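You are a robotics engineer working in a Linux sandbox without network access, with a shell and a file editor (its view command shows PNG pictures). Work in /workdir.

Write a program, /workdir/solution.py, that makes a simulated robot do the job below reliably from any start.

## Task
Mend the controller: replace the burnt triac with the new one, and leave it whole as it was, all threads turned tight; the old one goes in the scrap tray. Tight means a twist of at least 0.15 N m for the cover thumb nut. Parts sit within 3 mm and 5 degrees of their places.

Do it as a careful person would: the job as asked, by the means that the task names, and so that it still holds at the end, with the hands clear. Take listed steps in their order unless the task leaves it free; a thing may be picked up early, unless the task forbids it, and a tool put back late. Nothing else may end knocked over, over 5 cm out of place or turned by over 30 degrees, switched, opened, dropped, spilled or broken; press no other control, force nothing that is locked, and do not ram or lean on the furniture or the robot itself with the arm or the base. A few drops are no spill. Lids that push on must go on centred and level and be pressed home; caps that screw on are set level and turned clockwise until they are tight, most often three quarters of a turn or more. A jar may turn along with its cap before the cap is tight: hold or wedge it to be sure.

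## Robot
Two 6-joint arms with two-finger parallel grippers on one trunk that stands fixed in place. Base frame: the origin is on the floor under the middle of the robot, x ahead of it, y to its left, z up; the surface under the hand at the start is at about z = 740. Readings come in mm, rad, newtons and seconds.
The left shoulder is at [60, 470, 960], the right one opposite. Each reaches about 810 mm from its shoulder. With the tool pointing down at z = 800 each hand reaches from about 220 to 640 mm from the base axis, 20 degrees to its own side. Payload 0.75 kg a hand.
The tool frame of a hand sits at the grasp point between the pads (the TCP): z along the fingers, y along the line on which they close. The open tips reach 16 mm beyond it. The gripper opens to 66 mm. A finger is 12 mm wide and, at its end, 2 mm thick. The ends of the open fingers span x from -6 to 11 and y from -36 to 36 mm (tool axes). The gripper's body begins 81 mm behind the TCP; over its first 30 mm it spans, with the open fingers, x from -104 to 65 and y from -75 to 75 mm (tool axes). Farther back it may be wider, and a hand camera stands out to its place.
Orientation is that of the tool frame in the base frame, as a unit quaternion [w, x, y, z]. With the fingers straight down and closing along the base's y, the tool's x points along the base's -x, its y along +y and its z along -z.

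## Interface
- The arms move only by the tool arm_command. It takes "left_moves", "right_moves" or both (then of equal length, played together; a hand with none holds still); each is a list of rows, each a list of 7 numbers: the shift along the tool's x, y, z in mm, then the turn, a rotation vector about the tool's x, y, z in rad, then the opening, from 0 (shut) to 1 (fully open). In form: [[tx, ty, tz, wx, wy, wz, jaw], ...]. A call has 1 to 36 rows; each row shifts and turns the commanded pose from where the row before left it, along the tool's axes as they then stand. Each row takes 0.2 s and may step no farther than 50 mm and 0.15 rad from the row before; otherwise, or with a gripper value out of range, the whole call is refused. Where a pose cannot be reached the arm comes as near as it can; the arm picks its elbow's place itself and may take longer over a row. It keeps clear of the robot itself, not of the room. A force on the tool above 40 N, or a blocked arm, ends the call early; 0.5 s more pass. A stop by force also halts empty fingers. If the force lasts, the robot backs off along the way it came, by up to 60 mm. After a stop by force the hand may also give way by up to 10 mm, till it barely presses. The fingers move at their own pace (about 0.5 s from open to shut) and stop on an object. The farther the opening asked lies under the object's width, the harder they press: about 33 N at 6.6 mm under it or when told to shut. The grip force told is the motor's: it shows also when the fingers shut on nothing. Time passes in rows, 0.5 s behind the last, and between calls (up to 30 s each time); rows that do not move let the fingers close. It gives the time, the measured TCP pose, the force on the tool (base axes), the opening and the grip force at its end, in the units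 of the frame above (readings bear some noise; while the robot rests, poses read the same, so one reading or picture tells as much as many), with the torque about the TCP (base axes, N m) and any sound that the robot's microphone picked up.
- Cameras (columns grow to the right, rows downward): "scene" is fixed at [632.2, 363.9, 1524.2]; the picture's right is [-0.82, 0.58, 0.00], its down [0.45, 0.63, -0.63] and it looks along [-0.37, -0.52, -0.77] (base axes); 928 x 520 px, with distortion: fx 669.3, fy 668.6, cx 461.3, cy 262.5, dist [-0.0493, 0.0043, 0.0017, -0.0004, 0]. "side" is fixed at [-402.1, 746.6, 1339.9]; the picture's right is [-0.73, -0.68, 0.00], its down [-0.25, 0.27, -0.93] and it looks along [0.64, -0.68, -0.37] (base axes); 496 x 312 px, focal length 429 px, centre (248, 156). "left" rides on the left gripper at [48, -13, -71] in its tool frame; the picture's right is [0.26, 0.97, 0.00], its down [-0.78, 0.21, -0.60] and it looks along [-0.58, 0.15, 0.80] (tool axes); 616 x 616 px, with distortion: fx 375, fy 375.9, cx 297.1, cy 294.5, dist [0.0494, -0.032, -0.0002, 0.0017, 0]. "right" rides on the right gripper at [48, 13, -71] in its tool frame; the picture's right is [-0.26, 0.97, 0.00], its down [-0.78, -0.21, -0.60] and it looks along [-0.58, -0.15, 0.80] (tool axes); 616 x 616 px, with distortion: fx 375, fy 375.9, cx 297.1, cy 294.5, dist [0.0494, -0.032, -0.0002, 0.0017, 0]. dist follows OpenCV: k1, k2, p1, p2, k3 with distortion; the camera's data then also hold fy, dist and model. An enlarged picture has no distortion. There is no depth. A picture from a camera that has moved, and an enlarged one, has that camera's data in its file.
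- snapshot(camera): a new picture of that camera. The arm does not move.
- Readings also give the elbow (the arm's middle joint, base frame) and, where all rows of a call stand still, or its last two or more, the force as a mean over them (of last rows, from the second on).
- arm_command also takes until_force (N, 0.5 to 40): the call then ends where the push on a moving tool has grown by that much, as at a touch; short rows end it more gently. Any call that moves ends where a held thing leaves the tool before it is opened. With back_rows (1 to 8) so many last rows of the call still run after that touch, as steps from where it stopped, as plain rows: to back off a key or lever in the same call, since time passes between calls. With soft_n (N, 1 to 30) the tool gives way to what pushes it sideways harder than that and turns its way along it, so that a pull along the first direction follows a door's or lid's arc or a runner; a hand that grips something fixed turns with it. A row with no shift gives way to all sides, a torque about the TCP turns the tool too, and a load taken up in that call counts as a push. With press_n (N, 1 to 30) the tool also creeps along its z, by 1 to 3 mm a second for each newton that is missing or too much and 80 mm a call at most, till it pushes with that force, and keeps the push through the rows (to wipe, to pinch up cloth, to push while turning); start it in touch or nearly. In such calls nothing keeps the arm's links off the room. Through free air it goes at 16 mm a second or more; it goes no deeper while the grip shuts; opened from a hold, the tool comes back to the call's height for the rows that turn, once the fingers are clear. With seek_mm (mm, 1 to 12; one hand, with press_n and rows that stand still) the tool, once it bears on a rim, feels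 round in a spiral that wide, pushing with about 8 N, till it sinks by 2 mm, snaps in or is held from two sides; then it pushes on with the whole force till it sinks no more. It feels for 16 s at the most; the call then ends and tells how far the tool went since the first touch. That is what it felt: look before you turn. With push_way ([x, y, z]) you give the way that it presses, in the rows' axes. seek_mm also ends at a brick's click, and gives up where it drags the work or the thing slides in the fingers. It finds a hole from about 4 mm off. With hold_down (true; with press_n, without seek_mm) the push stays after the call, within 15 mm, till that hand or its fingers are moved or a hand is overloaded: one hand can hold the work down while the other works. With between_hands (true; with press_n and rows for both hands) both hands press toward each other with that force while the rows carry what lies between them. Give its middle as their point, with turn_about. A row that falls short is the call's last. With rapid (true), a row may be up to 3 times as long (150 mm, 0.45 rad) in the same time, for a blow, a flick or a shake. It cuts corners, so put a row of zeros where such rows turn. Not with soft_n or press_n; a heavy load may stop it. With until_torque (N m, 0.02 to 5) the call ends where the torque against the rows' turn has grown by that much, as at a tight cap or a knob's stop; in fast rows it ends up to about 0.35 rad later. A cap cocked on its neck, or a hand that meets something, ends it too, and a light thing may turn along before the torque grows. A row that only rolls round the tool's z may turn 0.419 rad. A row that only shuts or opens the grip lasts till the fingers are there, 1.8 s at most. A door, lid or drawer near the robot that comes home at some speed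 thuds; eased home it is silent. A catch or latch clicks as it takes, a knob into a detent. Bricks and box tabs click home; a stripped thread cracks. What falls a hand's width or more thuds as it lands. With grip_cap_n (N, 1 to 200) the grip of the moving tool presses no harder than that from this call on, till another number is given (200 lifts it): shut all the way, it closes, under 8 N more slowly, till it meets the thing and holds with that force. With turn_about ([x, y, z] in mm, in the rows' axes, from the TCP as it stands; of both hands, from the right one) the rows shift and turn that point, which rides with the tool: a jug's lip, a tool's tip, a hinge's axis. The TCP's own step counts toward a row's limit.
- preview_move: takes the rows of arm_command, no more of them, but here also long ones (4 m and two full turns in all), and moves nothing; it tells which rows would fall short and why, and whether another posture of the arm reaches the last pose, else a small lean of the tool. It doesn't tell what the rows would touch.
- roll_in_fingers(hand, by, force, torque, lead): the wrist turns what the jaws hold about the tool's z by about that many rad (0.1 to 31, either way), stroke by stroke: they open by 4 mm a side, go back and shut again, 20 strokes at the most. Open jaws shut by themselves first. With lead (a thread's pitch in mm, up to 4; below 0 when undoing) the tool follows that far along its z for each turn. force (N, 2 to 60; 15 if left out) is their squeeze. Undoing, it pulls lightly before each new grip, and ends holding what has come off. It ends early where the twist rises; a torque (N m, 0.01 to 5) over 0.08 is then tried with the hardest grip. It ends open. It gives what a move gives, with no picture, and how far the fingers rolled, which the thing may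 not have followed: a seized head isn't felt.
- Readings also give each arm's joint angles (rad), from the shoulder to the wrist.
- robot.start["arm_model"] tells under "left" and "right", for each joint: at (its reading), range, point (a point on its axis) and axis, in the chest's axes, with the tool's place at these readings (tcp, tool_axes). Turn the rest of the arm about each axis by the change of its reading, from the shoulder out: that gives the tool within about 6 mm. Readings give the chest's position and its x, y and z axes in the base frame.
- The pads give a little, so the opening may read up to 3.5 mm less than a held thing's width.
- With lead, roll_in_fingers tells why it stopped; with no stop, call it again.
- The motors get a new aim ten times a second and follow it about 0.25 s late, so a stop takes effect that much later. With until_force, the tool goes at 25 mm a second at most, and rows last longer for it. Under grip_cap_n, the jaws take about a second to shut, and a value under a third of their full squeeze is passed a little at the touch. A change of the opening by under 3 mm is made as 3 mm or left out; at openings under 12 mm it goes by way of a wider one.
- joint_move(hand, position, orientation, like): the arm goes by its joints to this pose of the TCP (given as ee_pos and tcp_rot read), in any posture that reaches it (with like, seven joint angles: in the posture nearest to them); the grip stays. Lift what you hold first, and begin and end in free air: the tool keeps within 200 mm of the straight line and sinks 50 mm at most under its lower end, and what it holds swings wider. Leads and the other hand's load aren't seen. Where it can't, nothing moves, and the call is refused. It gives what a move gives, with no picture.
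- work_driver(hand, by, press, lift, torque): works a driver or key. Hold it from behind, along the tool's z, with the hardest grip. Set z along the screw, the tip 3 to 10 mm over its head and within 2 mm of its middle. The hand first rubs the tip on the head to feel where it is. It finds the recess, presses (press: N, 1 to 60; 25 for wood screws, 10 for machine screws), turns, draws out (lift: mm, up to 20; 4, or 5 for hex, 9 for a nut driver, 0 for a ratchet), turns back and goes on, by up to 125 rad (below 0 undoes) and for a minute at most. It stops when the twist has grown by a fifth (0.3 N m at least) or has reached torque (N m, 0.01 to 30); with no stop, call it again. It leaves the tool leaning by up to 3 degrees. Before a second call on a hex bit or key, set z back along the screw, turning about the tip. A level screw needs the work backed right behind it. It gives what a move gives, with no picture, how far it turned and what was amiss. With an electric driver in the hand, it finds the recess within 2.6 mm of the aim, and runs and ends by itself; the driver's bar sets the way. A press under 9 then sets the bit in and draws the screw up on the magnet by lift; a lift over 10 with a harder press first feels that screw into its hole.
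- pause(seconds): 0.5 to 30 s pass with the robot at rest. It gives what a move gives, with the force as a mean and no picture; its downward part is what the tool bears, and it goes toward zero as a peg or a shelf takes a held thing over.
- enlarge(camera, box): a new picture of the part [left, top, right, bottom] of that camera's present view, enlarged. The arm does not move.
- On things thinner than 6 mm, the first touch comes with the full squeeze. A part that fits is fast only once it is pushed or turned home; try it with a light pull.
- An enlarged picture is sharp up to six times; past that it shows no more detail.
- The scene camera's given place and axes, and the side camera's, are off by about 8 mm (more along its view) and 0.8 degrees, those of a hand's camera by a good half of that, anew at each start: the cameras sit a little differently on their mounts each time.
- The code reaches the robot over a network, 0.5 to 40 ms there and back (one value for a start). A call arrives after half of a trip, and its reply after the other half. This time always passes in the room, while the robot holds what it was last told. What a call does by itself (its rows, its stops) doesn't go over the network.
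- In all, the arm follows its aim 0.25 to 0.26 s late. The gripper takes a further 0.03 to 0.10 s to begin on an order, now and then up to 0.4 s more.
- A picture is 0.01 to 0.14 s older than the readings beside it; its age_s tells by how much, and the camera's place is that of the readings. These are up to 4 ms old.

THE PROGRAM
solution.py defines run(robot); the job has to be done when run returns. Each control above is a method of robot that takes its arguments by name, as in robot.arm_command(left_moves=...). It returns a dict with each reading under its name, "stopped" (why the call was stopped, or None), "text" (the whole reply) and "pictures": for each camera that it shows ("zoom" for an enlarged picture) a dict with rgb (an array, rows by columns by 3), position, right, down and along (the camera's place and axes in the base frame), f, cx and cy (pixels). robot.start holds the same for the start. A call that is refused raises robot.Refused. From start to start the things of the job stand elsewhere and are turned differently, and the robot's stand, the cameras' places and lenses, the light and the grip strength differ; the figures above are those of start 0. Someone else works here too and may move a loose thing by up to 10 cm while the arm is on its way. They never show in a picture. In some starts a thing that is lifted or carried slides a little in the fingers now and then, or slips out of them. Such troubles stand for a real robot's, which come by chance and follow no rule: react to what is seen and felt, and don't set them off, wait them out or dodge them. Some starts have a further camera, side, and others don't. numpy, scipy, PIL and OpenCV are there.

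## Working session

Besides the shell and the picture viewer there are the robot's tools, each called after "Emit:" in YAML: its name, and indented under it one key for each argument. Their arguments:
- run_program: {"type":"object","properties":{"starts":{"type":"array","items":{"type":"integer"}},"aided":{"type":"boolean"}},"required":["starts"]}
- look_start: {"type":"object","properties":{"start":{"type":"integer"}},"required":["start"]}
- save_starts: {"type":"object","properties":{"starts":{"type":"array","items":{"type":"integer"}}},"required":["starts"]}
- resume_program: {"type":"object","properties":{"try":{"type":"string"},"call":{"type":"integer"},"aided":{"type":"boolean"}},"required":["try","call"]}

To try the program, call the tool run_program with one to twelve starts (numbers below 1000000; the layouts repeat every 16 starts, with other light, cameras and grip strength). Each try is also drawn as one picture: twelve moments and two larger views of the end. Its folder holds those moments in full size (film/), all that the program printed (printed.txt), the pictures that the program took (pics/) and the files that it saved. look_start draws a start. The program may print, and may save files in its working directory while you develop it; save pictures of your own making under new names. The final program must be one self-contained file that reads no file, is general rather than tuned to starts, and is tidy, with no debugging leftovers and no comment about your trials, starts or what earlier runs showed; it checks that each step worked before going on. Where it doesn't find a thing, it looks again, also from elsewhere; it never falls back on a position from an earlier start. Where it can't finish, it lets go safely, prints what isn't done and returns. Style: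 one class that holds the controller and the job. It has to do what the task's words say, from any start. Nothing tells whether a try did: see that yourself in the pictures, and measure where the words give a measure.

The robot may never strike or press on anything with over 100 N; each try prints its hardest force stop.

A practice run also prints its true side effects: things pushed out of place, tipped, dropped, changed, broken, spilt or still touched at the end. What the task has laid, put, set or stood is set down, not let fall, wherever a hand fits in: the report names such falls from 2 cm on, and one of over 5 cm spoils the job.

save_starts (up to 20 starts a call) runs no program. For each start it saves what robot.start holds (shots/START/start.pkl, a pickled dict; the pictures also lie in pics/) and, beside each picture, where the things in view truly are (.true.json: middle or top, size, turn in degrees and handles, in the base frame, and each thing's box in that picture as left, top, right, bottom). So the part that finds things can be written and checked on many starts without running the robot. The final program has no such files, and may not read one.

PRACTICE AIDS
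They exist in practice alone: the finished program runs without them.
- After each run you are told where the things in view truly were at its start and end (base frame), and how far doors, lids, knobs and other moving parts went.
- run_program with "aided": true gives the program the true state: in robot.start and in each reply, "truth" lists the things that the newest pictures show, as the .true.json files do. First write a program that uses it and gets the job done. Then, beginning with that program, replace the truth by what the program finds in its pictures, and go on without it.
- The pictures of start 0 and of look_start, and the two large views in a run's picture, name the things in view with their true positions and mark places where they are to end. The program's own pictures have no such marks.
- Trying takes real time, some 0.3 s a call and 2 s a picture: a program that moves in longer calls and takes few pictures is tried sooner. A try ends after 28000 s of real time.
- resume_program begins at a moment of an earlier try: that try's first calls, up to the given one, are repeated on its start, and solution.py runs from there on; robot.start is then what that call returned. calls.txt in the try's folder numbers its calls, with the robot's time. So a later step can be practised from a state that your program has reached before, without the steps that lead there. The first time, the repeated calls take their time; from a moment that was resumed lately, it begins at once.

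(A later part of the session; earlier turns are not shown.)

View /workdir/view/a.png

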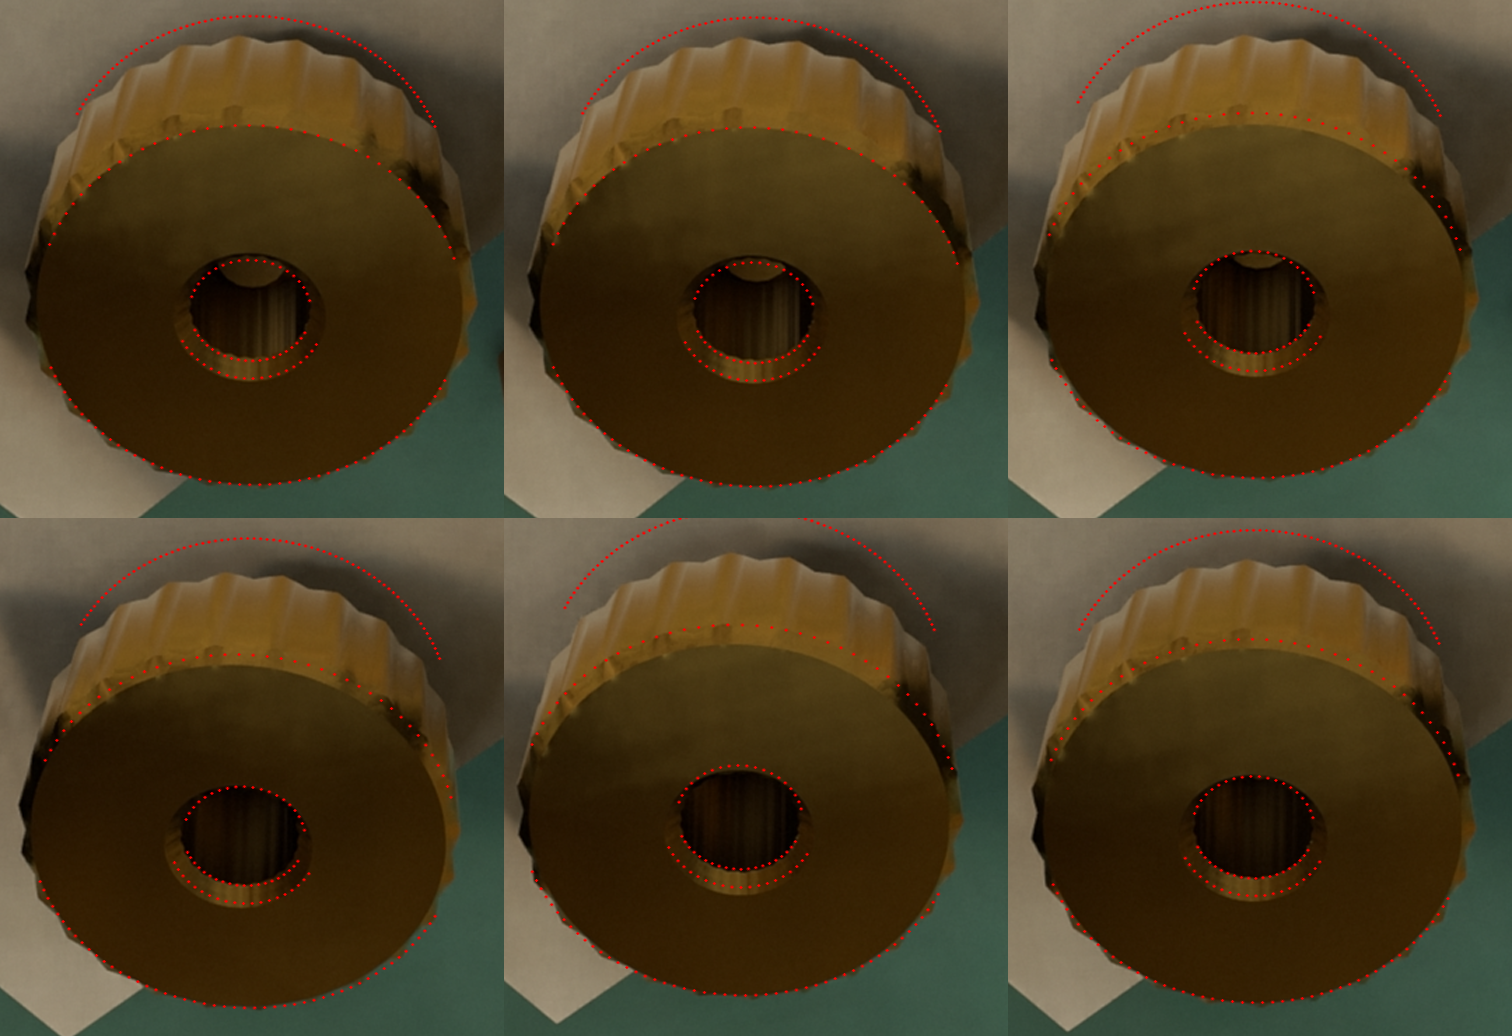

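```bash
cd /workdir && ls && wc -l src/*.py && cat src/head.py src/geo.py src/view.py
```

```text
a1.py
a10.py
a11.py
a12.py
a13.py
a14.py
a2.py
a3.py
a4.py
a5.py
a6.py
a7.py
a8.py
a9.py
ba.py
build.py
dev.py
e1.py
e10.py
e11.py
e12.py
e13.py
e2.py
e3.py
e4.py
e5.py
e6.py
e7.py
e8.py
e9.py
kin.py
lib0.py
mont.py
pics
runs
shots
solution.py
src
start0
view
vis0.py
vis1.py
  163 src/arm.py
   49 src/devtail.py
   69 src/geo.py
    9 src/head.py
  272 src/job.py
  167 src/shapes.py
  203 src/view.py
  932 total
"""Replace the burnt triac of the controller and put the controller together again."""
from types import SimpleNamespace

import cv2
import numpy as np
from scipy.optimize import least_squares
from scipy.spatial.transform import Rotation


# ---------------------------------------------------------------- geometry

UP = np.array([0.0, 0.0, 1.0])


def rot(vec):
    """Rotation matrix of a rotation vector."""
    return cv2.Rodrigues(np.asarray(vec, float))[0]


def rotvec(R):
    return Rotation.from_matrix(R).as_rotvec()


def pose(p=(0, 0, 0), R=np.eye(3)):
    T = np.eye(4)
    T[:3, :3], T[:3, 3] = R, p
    return T


def twist(x):
    """Pose from a shift and a rotation vector."""
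    return pose(x[:3], rot(x[3:6]))


def inverse(T):
    return pose(-T[:3, :3].T @ T[:3, 3], T[:3, :3].T)


def apply(T, points):
    return np.asarray(points, float) @ T[:3, :3].T + T[:3, 3]


def unit(v):
    v = np.asarray(v, float)
    return v / (np.linalg.norm(v, axis=-1, keepdims=True) + 1e-12)


def wrap(angle, period=2 * np.pi):
    return (angle + period / 2) % period - period / 2


def flat(p, yaw=0.0):
    """Upright pose at p."""
    return pose(p, rot(UP * yaw))


def yaw_of(T):
    return np.arctan2(T[1, 0] - T[0, 1], T[0, 0] + T[1, 1])


def tilt_of(T):
    return np.arccos(np.clip(T[2, 2], -1, 1))


def minimise(residuals, x, rounds=6):
    """Least squares by Gauss-Newton steps: the parameters and their residuals."""
    x = np.array(x, float)
    for _ in range(rounds):
        r = residuals(x)
        J = np.array([(residuals(x + step) - r) / 1e-5 for step in np.eye(len(x)) * 1e-5]).T
        x = x - np.linalg.lstsq(J, r, rcond=None)[0]
    return x, residuals(x)


def square_up(T):
    return pose(T[:3, 3], Rotation.from_matrix(T[:3, :3]).as_matrix())


# ---------------------------------------------------------------- pictures

def make_view(picture):
    """One picture with its lens. Pixel centres lie on whole numbers."""
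    rgb = np.ascontiguousarray(picture['rgb'])
    image = cv2.GaussianBlur(rgb.astype(np.float32), (0, 0), 0.8)
    told = square_up(pose(picture['position'], np.c_[picture['right'], picture['down'], picture['along']]))
    return SimpleNamespace(
        rgb=rgb, image=image, log=np.log(image + 10), size=np.array(rgb.shape[1::-1]),
        f=np.array([picture['f'], picture.get('fy', picture['f'])], float),
        c=np.array([picture['cx'], picture['cy']], float) - 0.5,
        dist=np.array(picture.get('dist', np.zeros(5)), float),
        told=told, pose=told, hidden=np.zeros(rgb.shape[:2], np.uint8), slopes={})


def project(view, points):
    """Pixels of points given in the camera's frame."""
    z = np.maximum(points[..., 2], 1.0)
    x, y = points[..., 0] / z, points[..., 1] / z
    r = np.minimum(x * x + y * y, 2.0)
    k1, k2, p1, p2, k3 = view.dist
    g = 1 + r * (k1 + r * (k2 + r * k3))
    return np.stack([x * g + 2 * p1 * x * y + p2 * (r + 2 * x * x),
                     y * g + p1 * (r + 2 * y * y) + 2 * p2 * x * y], -1) * view.f + view.c


def pixels(view, points):
    """Pixels of points given in the base frame."""
    return project(view, apply(inverse(view.pose), points))


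def rays(view, uv):
    K = np.array([[view.f[0], 0, view.c[0]], [0, view.f[1], view.c[1]], [0, 0, 1]])
    xy = cv2.undistortPoints(np.array(uv, float).reshape(-1, 1, 2), K, view.dist).reshape(-1, 2)
    return np.c_[xy, np.ones(len(xy))]


def on_level(view, uv, z):
    """Where the rays of these pixels meet the height z."""
    d, o = rays(view, uv) @ view.pose[:3, :3].T, view.pose[:3, 3]
    return o + d * ((z - o[2]) / np.minimum(d[:, 2], -1e-3))[:, None]


def in_sight(view, uv, margin=3):
    inside = ((uv >= margin) & (uv < view.size - margin)).all(-1)
    q = np.clip(np.round(uv), 0, view.size - 1).astype(int)
    return inside & (view.hidden[q[..., 1], q[..., 0]] == 0)


def hull_mask(view, points, grow=0):
    """Mask of the convex hull of points given in the camera's frame."""
    mask = np.zeros_like(view.hidden)
    hull = cv2.convexHull(np.clip(np.round(project(view, points)), -20000, 20000).astype(np.int32))
    cv2.fillConvexPoly(mask, hull, 1)
    if grow:
        cv2.polylines(mask, [hull], True, 1, 2 * grow)
    return mask


def slope(view, tone):
    """Smoothed gradient of a mix of the logarithmic colour channels."""
    key = tuple(tone)
    if key not in view.slopes:
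        mix = cv2.GaussianBlur(view.log @ np.array(tone, np.float32), (0, 0), 1.6)
        view.slopes[key] = np.stack([cv2.Sobel(mix, -1, 1, 0), cv2.Sobel(mix, -1, 0, 1)], -1) / 8
    return view.slopes[key]


# An outline is an array with a row for each edge point: its place, the edge's
# direction, a direction into the surface that the edge bounds, and the tone:
# the mix of colour channels that is higher on that surface than beside it.
BRIGHT = (0.33, 0.34, 0.33)
DARK = (-0.33, -0.34, -0.33)
YELLOW = (0.7, 0.3, -1.0)
BLUE = (-0.5, -0.5, 1.0)
GREEN = (-1.0, 1.0, 0.0)
RED = (1.0, -1.0, 0.0)
ANY = (0.0, 0.0, 0.0)


def edge_rows(places, along, inward, tone):
    places = np.asarray(places, float)
    return np.hstack([places] + [np.broadcast_to(v, places.shape) for v in (unit(along), unit(inward), tone)])


def line(a, b, inner, tone, step=2.0, trim=1.0):
    """Straight edge from a to b; inner is any point of the surface that it bounds."""
    a, b = np.array(a, float), np.array(b, float)
    length = np.linalg.norm(b - a)
    along = (b - a) / length
    inward = np.array(inner, float) - a
    steps = np.linspace(trim, length - trim, max(2, int(length / step)))
    return edge_rows(a + steps[:, None] * along, along, inward - along * (inward @ along), tone)


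def polygon(corners, tone, step=2.0, trim=1.0):
    middle = np.mean(corners, axis=0)
    return np.vstack([line(a, b, middle, tone, step, trim) for a, b in zip(corners, np.roll(corners, -1, 0))])


def circle(centre, radius, tone, count=32):
    a = np.arange(count) * 2 * np.pi / count
    out = np.c_[np.cos(a), np.sin(a), 0 * a]
    return edge_rows(centre + radius * out, np.cross(UP, out), -out, tone)


def rectangle(x, y, z):
    return np.array([[-x, -y, z], [x, -y, z], [x, y, z], [-x, y, z]], float)


def image_edges(view, rows, T):
    """Pixels and inward normals of an outline whose pose in the camera is T."""
    uv = project(view, apply(T, rows[:, :3]))
    along = unit(project(view, apply(T, rows[:, :3] + 0.1 * rows[:, 3:6])) - uv)
    inward = project(view, apply(T, rows[:, :3] + 0.1 * rows[:, 6:9])) - uv
    normal = along[:, ::-1] * [1, -1]
    return uv, normal * np.where((normal * inward).sum(1) < 0, -1, 1)[:, None]


def nearest_edges(view, uv, normal, tones, reach):
    """Search along each normal for an edge of the expected tone: offsets, and which were found."""
    s = np.arange(-reach - 1.5, reach + 1.6, 0.5)
    line_points = uv[:, None] + s[None, :, None] * normal[:, None]
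    profile = 0
    for side in (-1, 0, 1):
        grid = (line_points + side * (normal[:, ::-1] * [1, -1])[:, None]).astype(np.float32)
        profile = profile + cv2.remap(view.image, grid[..., 0], grid[..., 1], cv2.INTER_LINEAR,
                                      borderMode=cv2.BORDER_REPLICATE) / 3
    change = profile[:, 2:] - profile[:, :-2]
    strength = np.linalg.norm(change, axis=2)
    relative = change / (profile[:, 1:-1] + 10)
    toned = np.where(np.abs(tones).sum(1)[:, None] > 0, (relative * tones[:, None]).sum(2),
                     np.abs(relative).max(2))
    peak = (strength[:, 1:-1] >= strength[:, 2:]) & (strength[:, 1:-1] > strength[:, :-2])
    peak &= (toned[:, 1:-1] > 0.018) & (strength[:, 1:-1] > 1.8)
    score = peak * np.minimum(toned[:, 1:-1], 0.12) * np.exp(-(s[2:-2] / reach) ** 2)
    best, rows = score.argmax(1) + 1, np.arange(len(uv))
    a, b, c = strength[rows, best - 1], strength[rows, best], strength[rows, best + 1]
    offset = s[best + 1] + 0.25 * (a - c) / np.minimum(a - 2 * b + c, -1e-6)
    found = score.max(1) > 0
    return np.where(found, offset, 0), found


def best_shifts(view, rows, T, reach, count=2):
    """Image shifts, with scores, at which the outline best meets edges of its tones."""
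    rows = rows[np.abs(rows[:, 9:]).sum(1) > 0]
    rows = rows[::max(1, len(rows) // 110)]
    uv, normal = image_edges(view, rows, T)
    steps = np.arange(-(reach // 2), reach // 2 + 1) * 2
    u = np.round(uv[:, 0]).astype(int)[:, None, None] + steps[None, None, :]
    v = np.round(uv[:, 1]).astype(int)[:, None, None] + steps[None, :, None]
    inside = (u > 0) & (u < view.size[0]) & (v > 0) & (v < view.size[1])
    index = np.clip(v, 0, view.size[1] - 1) * view.size[0] + np.clip(u, 0, view.size[0] - 1)
    inside &= view.hidden.ravel()[index] == 0
    total = np.zeros(index.shape[1:], np.float32)
    for tone in np.unique(rows[:, 9:], axis=0):
        k = (rows[:, 9:] == tone).all(1)
        g = slope(view, tone).reshape(-1, 2).take(index[k], axis=0)
        nx, ny = normal[k].astype(np.float32).T[:, :, None, None]
        across, along = g[..., 0] * nx + g[..., 1] * ny, g[..., 0] * ny - g[..., 1] * nx
        total += (np.clip(across - 1.5 * np.abs(along), 0, 0.05) * inside[k]).sum(0)
    peaks = np.where(total == cv2.dilate(total, np.ones((5, 5))), total, 0).ravel()
    return [(peaks[k] / (0.05 * len(rows)), np.array([steps[k % len(steps)], steps[k // len(steps)]]))
            for k in np.argsort(-peaks)[:count]]


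def fit_outlines(parts, x, prior, reaches=(6, 4, 3, 2, 2)):
    """Fit the parameters x so that outlines lie on the pictures' edges.

    parts: (view, shape, place) with shape(eye) the outline as seen from the eye, in the
    thing's own frame, and place(x) the thing's pose in that camera. prior(x): further
    residuals, in units of their spread. Gives x, and for each part the share of its
    points in sight that lie on an edge and the share of its points that are in sight.
    """
    x = np.array(x, float)
    for reach in reaches:
        matches = []
        for view, shape, place in parts:
            T = place(x)
            rows = shape(inverse(T)[:3, 3])
            uv, normal = image_edges(view, rows, T)
            offset, found = nearest_edges(view, uv, normal, rows[:, 9:], reach)
            seen = in_sight(view, uv)
            matches.append((rows[:, :3], uv + offset[:, None] * normal, normal, found & seen, seen))

        def residuals(x):
            return np.concatenate([((project(view, apply(place(x), m[0])) - m[1]) * m[2]).sum(1)
                                   for (view, _, place), m in zip(parts, matches)] + [prior(x)])

        found = np.concatenate([m[3] for m in matches])
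        r = residuals(x)
        J = np.array([(residuals(x + step) - r) / 1e-4 for step in np.eye(len(x)) * 1e-4]).T
        dx = np.zeros(len(x))
        for spread in (0.6, 0.4, 0.3, 0.25):
            left = (r + J @ dx)[:len(found)]
            w = np.r_[found / (1 + (left / (spread * reach)) ** 2) ** 2 / (0.5 * reach) ** 2,
                      np.ones(len(r) - len(found))]
            dx = -np.linalg.solve(J.T @ (J * w[:, None]) + 1e-9 * np.eye(len(x)), J.T @ (w * r))
        x = x + dx
    good = np.split(found & (np.abs(r + J @ dx)[:len(found)] < 0.9), np.cumsum([len(m[3]) for m in matches])[:-1])
    return x, [(g.sum() / max(m[4].sum(), 1), m[4].mean()) for g, m in zip(good, matches)]
```

```bash
cd /workdir && cat src/shapes.py src/arm.py
```

```text
# ---------------------------------------------------------------- the things, in mm
# Frames are upright. The controller's: origin on the mat under its middle, x from its
# labelled front to its back, y along it and away from the knob's end.

COVER_TOP = 44.2
COVER_HALF = (29.0, 78.0)
COVER_THICK = 9.5
STUDS = (-66.0, 66.0)
STUD_TOP = 51.8
SHAFT, SHAFT_TOP = -26.0, 60.0
RIM_TOP = 35.5
SOCKET, SOCKET_TOP, SEAT = 30.0, 14.0, 9.5
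NUT_RADIUS, NUT_HEIGHT = 12.0, 13.0
KNOB_RADIUS, KNOB_HEIGHT, KNOB_FOOT = 17.0, 18.6, 46.0
MAT_HALF = (104.8, 274.5)
STRIPS = ((62.0, -114.8), (62.0, -214.6))      # middles, in the mat's frame
STRIP_TOP = 12.0
TIP = 16.0                                     # fingertips, along the tool's z
FULL_OPENING = 66.0


def finger_corners(side, opening):
    """Front and back of the tip's inner edge, the tip's outer front corner, and two edge directions."""
    def placed(p):
        return np.array(p) * [1, side, 1] + [0, side * opening / 2, 0]
    return (placed([8.57, -0.18, TIP]), placed([-1.3, -0.18, TIP]), placed([8.57, 1.76, TIP]),
            np.array([0.2, 0.434 * side, -1]), np.array([-0.353, 0.097 * side, -1]))


def finger_outline(side, opening):
    front, back, outer, front_way, back_way = finger_corners(side, opening)
    return np.vstack([line(front, back, back + 9 * back_way, DARK, 0.6, 0.8),
                      line(outer, outer + 26 * front_way, back, DARK, 1, 0.8),
                      line(back, back + 26 * back_way, front, DARK, 1, 0.8)])


def finger_hull(side, opening):
    front, back, outer, front_way, back_way = finger_corners(side, opening)
    return np.array([front, back, outer, outer + 72 * front_way, back + 72 * back_way,
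                     front + 72 * np.array([0.2, 0.097 * side, -1])])


def mat_outline(eye):
    parts = [polygon(rectangle(*MAT_HALF, 0), GREEN, 5)]
    parts += [polygon(rectangle(29.8, 4.9, STRIP_TOP) + [x, y, 0], BRIGHT, 3, 1.5) for x, y in STRIPS]
    return np.vstack(parts)


def cover_outline(eye):
    """The cover, in the controller's frame."""
    top = rectangle(*COVER_HALF, COVER_TOP)
    sign = [[-1.9, 8.4, COVER_TOP], [-1.9, 35.5, COVER_TOP], [15.7, 21.95, COVER_TOP]]
    parts = [polygon(top, BRIGHT, 1.8), polygon(sign, YELLOW, 1.0)]
    for a, b in zip(top, np.roll(top, -1, 0)):
        out = unit(np.cross(b - a, UP))
        if unit(eye - (a + b) / 2) @ out > 0.25:
            parts.append(line(a - COVER_THICK * UP, b - COVER_THICK * UP, a, ANY, 3))
    return np.vstack(parts)


def round_outline(eye, radius, top_radius, height, tone):
    """Silhouette of an upright drum with a broken top edge, standing on its origin."""
    towards = unit(eye * [1, 1, 0] + 1e-6)
    distance = np.hypot(*eye[:2])
    limit = radius / max(distance, radius)
    top, foot = circle(height * UP, top_radius, tone, 56), circle(0 * UP, radius, tone, 56)
    parts = [top[-top[:, 6:9] @ towards < limit - 0.1], foot[-foot[:, 6:9] @ towards > limit + 0.1]]
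    if limit < 0.8:
        for side in (-1, 1):
            p = radius * (limit * towards + side * np.sqrt(1 - limit ** 2) * np.cross(UP, towards))
            parts.append(line(p, p + height * UP, 0 * UP, tone, 1.5, 2))
    return np.vstack(parts)


def nut_outline(eye):
    return np.vstack([round_outline(eye, 11.7, 11.5, NUT_HEIGHT, YELLOW),
                      circle(NUT_HEIGHT * UP, 3.85, DARK, 20)])


def knob_outline(eye):
    return round_outline(eye, 16.8, 15.8, KNOB_HEIGHT, DARK)


def housing_outline(eye):
    """The open housing: the skyline of its rim, the pot, the studs' ends and the socket's ends."""
    parts = [circle([0, SHAFT, 24.0], 11.85, BRIGHT, 40), circle([0, SHAFT, SHAFT_TOP], 2.95, ANY, 12)]
    parts += [circle([0, y, STUD_TOP], 2.0, ANY, 10) for y in STUDS]
    rim = rectangle(27.55, 76.5, RIM_TOP - 1.5)
    for a, b in zip(rim, np.roll(rim, -1, 0)):
        up = unit(np.cross(b - a, eye - a))
        up *= 1.5 * np.sign(up[2])
        parts.append(line(a + up, b + up, a, BRIGHT, 2, 4))
    return np.vstack(parts)


def moved(shape, T):
    """The shape of a thing that stands at T, as a shape in the outer frame."""
    def outline(eye):
        rows = shape(apply(inverse(T), eye))
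        return np.hstack([apply(T, rows[:, :3]), rows[:, 3:6] @ T[:3, :3].T, rows[:, 6:9] @ T[:3, :3].T, rows[:, 9:]])
    return outline


def closed_outline(eye):
    """The controller with its cover, nuts and knob."""
    parts = [cover_outline(eye), moved(knob_outline, pose([0, SHAFT, KNOB_FOOT]))(eye)[::2]]
    return np.vstack(parts + [moved(nut_outline, pose([0, y, COVER_TOP]))(eye)[::3] for y in STUDS])


def locate(view, shape, guess, spread, reach=24, turns=(0,), scales=(1,), middle=(0, 0, 0)):
    """Pose of a thing near a guessed one (base frame), how well it fits, and how much of it is in sight.

    spread: how far the guess may be off, along and about the thing's own axes (mm, rad).
    """
    T = inverse(view.pose) @ guess
    spread = np.array(spread, float)
    starts = []
    for turn in turns:
        for scale in scales:
            S = T @ pose(middle) @ flat(0 * UP, turn) @ pose(-np.array(middle))
            S[:3, 3] += (scale - 1) * apply(S, middle)
            starts += [(score, shift, S) for score, shift in best_shifts(view, shape(inverse(S)[:3, 3]), S, reach)]
    starts.sort(key=lambda s: -s[0])
    best = None
    for score, shift, S in starts[:3]:
        if best and score < 0.75 * starts[0][0]:
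            break
        centre = apply(S, middle)
        uv = project(view, centre)
        before, after = unit(rays(view, [uv, uv + shift]))
        S = pose((after - before) * np.linalg.norm(centre)) @ S
        offset = inverse(T) @ S
        x, (seen,) = fit_outlines([(view, shape, lambda x: T @ twist(x))],
                                  np.r_[offset[:3, 3], rotvec(offset[:3, :3])], lambda x: x / spread)
        if best is None or seen[0] * seen[1] > best.fit * best.seen:
            best = SimpleNamespace(pose=guess @ twist(x), fit=seen[0], seen=seen[1])
    return best


def colours(view):
    """Green-over-red, green-over-blue and brightness (all logarithmic), balanced on the mat; and the mat."""
    a, b = view.log[..., 1] - view.log[..., 0], view.log[..., 1] - view.log[..., 2]
    light = view.log[..., 1]
    greenish = cv2.erode(((a > 0.11) & (b > 0.0) & (b < 0.5) & (light > 3.9)).astype(np.uint8), np.ones((5, 5))) > 0
    if greenish.sum() > 300:
        greenish &= a > np.percentile(a[greenish], 85) - 0.12
        a, b = a - np.median(a[greenish]) + 0.3, b - np.median(b[greenish]) + 0.22
        light = light - np.median(light[greenish])
    else:
        light = light - 4.7
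    return a, b, light, (a > 0.17) & (a < 0.5) & (b > 0.08) & (b < 0.38) & (light > -0.9)


def blobs(mask, least=20, clean=3):
    """Pixels (u, v) of each connected patch of a mask, the largest first."""
    mask = cv2.morphologyEx(mask.astype(np.uint8), cv2.MORPH_OPEN, np.ones((clean, clean)))
    count, labels, stats, _ = cv2.connectedComponentsWithStats(mask)
    order = [k for k in np.argsort(-stats[:, 4]) if k and stats[k, 4] >= least]
    return [np.argwhere(labels == k)[:, ::-1].astype(float) for k in order[:12]]


def footprint(points):
    """Middle, short side, long side and the yaw of the short side, of the least box round points."""
    (x, y), (w, h), angle = cv2.minAreaRect(points[:, :2].astype(np.float32))
    return np.array([x, y]), min(w, h), max(w, h), np.radians(angle) + (np.pi / 2 if w > h else 0)


# ---------------------------------------------------------------- arm model

DOWN = np.diag([-1.0, 1.0, -1.0])
WRIST_REACH = 599.0                             # shoulder to wrist, with the elbow still bent
SERVO_BAND = np.array([4.3, 12.5, 5.5, 2.2, 3.0, 6.5]) / 1000      # friction, as joint lag in rad
SERVO_SCATTER = np.array([1.0, 2.0, 2.0, 1.0, 1.2, 2.5]) / 1000
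SERVO_STIFFNESS = np.array([150.0, 260.0, 260.0, 46.0, 95.0, 15.0])  # N m per rad


def make_arm(side, start):
    model = start['arm_model'][side]
    chest = square_up(pose(start['chest position'], np.array(start['chest axes']).T))
    used = [k for k, (low, high) in enumerate(model['range']) if high > low]
    arm = SimpleNamespace(
        side=side, used=used, zero=np.array(model['at'])[used], limits=np.array(model['range'])[used],
        points=apply(chest, np.array(model['point'])[used]),
        axes=unit(np.array(model['axis'])[used] @ chest[:3, :3].T),
        tool=square_up(chest @ pose(model['tcp'], np.array(model['tool_axes']).T)),
        errors=np.zeros(12), jaw=1.0, synced=False, held=None,
        servo=np.c_[np.zeros(6), SERVO_BAND],
        doubt=np.array([np.diag([0.005, 0.3 * band]) ** 2 for band in SERVO_BAND]))
    arm.spin = np.sign(arm.axes[5] @ arm.tool[:3, 2])
    take_readings(arm, start)
    arm.aim = arm.read.copy()
    arm.lens = make_view(start['pictures'][side])
    arm.told_mount = inverse(arm.read) @ arm.lens.told
    arm.mount = arm.told_mount
    return arm


def take_readings(arm, reply):
    arm.q = np.array(reply[arm.side + '_joint angles'])[arm.used]
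    arm.read = pose(reply[arm.side + '_ee_pos'], chain(arm, arm.q)[0][:3, :3])
    arm.opening = reply[arm.side + '_grip_width']
    arm.force = np.array(reply[arm.side + '_contact_force'])
    arm.moment = np.array(reply[arm.side + '_moment'])


def chain(arm, q):
    """Tool pose, joint axes and points on them, at these joint angles."""
    R, t = np.eye(3), np.zeros(3)
    axes, points = np.empty((6, 3)), np.empty((6, 3))
    for k in range(6):
        axes[k], points[k] = R @ arm.axes[k], R @ arm.points[k] + t
        turn = rot(arm.axes[k] * (q[k] - arm.zero[k]))
        t = t + R @ (arm.points[k] - turn @ arm.points[k])
        R = R @ turn
    return pose(t, R) @ arm.tool, axes, points


def jacobian(arm, q):
    T, axes, points = chain(arm, q)
    return np.vstack([np.cross(axes, T[:3, 3] - points).T, axes.T])


def true_pose(arm, q, errors=None):
    """Where the tool is at these readings, given the joints' offsets and the shoulder's misplacement."""
    errors = arm.errors if errors is None else errors
    return pose(arm.points[1]) @ twist(errors[6:]) @ pose(-arm.points[1]) @ chain(arm, q + errors[:6])[0]


def corrected(arm, read):
    """The true pose that goes with a read pose near the present one."""
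    return true_pose(arm, arm.q) @ inverse(chain(arm, arm.q)[0]) @ read


def pose_gap(A, B):
    """Shift and turn (base axes) from pose A to pose B."""
    return np.r_[B[:3, 3] - A[:3, 3], rotvec(B[:3, :3] @ A[:3, :3].T)]


def solve(arm, T, q):
    """Readings at which the tool is truly at T, or as near as the arm gets."""
    q = np.array(q, float)
    weight = np.array([1, 1, 1, 100, 100, 100.0])
    low, high = arm.limits[:, 0] + 0.03, arm.limits[:, 1] - 0.03
    low[2] = 0.36
    for _ in range(40):
        J = jacobian(arm, q + arm.errors[:6]) * weight[:, None]
        gap = pose_gap(true_pose(arm, q), T) * weight
        step = np.linalg.solve(J.T @ J + 2 * np.eye(6), J.T @ gap)
        stuck = ((q <= low) & (step < 0)) | ((q >= high) & (step > 0))
        if stuck.any():
            J[:, stuck] = 0
            step = np.linalg.solve(J.T @ J + 2 * np.eye(6), J.T @ gap)
        q = np.clip(q + step * min(1, 0.25 / max(np.abs(step).max(), 1e-9)), low, high)
        if np.abs(step).max() < 1e-4:
            break
    return q


def posture(arm, T):
    """Rough readings for a pose, with the elbow up and the wrist not flipped."""
    T = within_reach(arm, T)
    wrist = apply(T @ inverse(arm.tool), arm.points[4])
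    q = np.array([arm.zero[0], 0.5, 1.3, 0, 1.2, 0])
    for _ in range(12):
        _, axes, points = chain(arm, q)
        J = np.cross(axes[:3], points[4] - points[:3]).T
        q[:3] += np.clip(np.linalg.solve(J.T @ J + 500 * np.eye(3), J.T @ (wrist - points[4])), -0.4, 0.4)
    tool, axes, points = chain(arm, q)
    forearm = axes[3] * np.sign(axes[3] @ (points[4] - points[2]))
    bend, wanted = np.cross(forearm, tool[:3, 2]), np.cross(forearm, T[:3, 2])
    q[3] = np.arctan2(np.cross(bend, wanted) @ axes[3], bend @ wanted)
    q[4] = np.arccos(np.clip(forearm @ T[:3, 2], -1, 1))
    q[5] = arm.spin * yaw_of(inverse(chain(arm, q)[0]) @ T)
    return q


def sag(arm, q):
    """How far the joints come to rest beyond their aim, under the arm's own weight."""
    T, _, points = chain(arm, q)
    shoulder, elbow = points[1], points[2]
    hand = 0.75 * points[4] + 0.25 * T[:3, 3]
    out = unit((points[4] - shoulder) * [1, 1, 0])
    weight = np.array([0, 0.036 * (hand - shoulder) @ out + 0.018 * (elbow - shoulder) @ out,
                       0.044 * (hand - elbow) @ out, 0, -2, 0]) / 1000
    return weight + arm.servo[:, 0]


def learn_servo(arm, lag, ways):
    """Update each joint's resting offset and friction from its lag after a move through free air."""
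    for k in np.flatnonzero(np.abs(ways) > 0.99):
        h = np.array([1.0, -ways[k]])
        doubt = arm.doubt[k] + np.diag([0.0008, 0.0002]) ** 2
        gain = doubt @ h / (h @ doubt @ h + 0.003 ** 2)
        arm.servo[k] += gain * np.clip(lag[k], -0.015, 0.015)
        arm.servo[k, 1] = np.clip(arm.servo[k, 1], 0.3 * SERVO_BAND[k], 2.5 * SERVO_BAND[k])
        arm.doubt[k] = doubt - np.outer(gain, h @ doubt)


def best_change(arm, gap, weight, unweight, point):
    """Joint changes that close a small gap, leaving out the joints whose scatter would do more harm than good."""
    T, axes, points = chain(arm, arm.q)
    J = np.vstack([np.cross(axes, apply(T, point) - points).T, axes.T]) * weight[:, None]
    gap = gap / unweight * weight
    options = []
    for bits in range(64):
        used = (bits >> np.arange(6)) % 2 > 0
        change = np.zeros(6)
        change[used] = np.linalg.solve(J[:, used].T @ J[:, used] + 100 * np.eye(used.sum()), J[:, used].T @ gap)
        options.append((np.sum((gap - J @ change) ** 2) + np.sum((J * SERVO_SCATTER * used) ** 2), change))
    return min(options, key=lambda option: option[0])[1]


def within_reach(arm, T, pivot=None, spare=0.0):
    """The pose T, leaned outward about a point as far as it takes for the arm to reach it."""
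    pivot = T[:3, 3] if pivot is None else pivot
    shoulder = arm.points[1] + arm.errors[6:9]
    wrist = apply(inverse(arm.tool), arm.points[4])
    axis = unit(np.cross((T[:3, 3] - shoulder) * [1, 1, 0], UP))
    for lean in np.arange(0, 1.0, 0.005):
        leaned = pose(pivot, rot(axis * lean)) @ pose(-pivot) @ T
        if np.linalg.norm(apply(leaned, wrist) - shoulder) <= WRIST_REACH - spare:
            break
    return leaned


def tool_at(p, yaw=0.0, lean=(0, 0, 0)):
    """Tool pose with the fingers down, turned by yaw, then leaned by a rotation vector."""
    return pose(p, rot(lean) @ rot(UP * yaw) @ DOWN)
```

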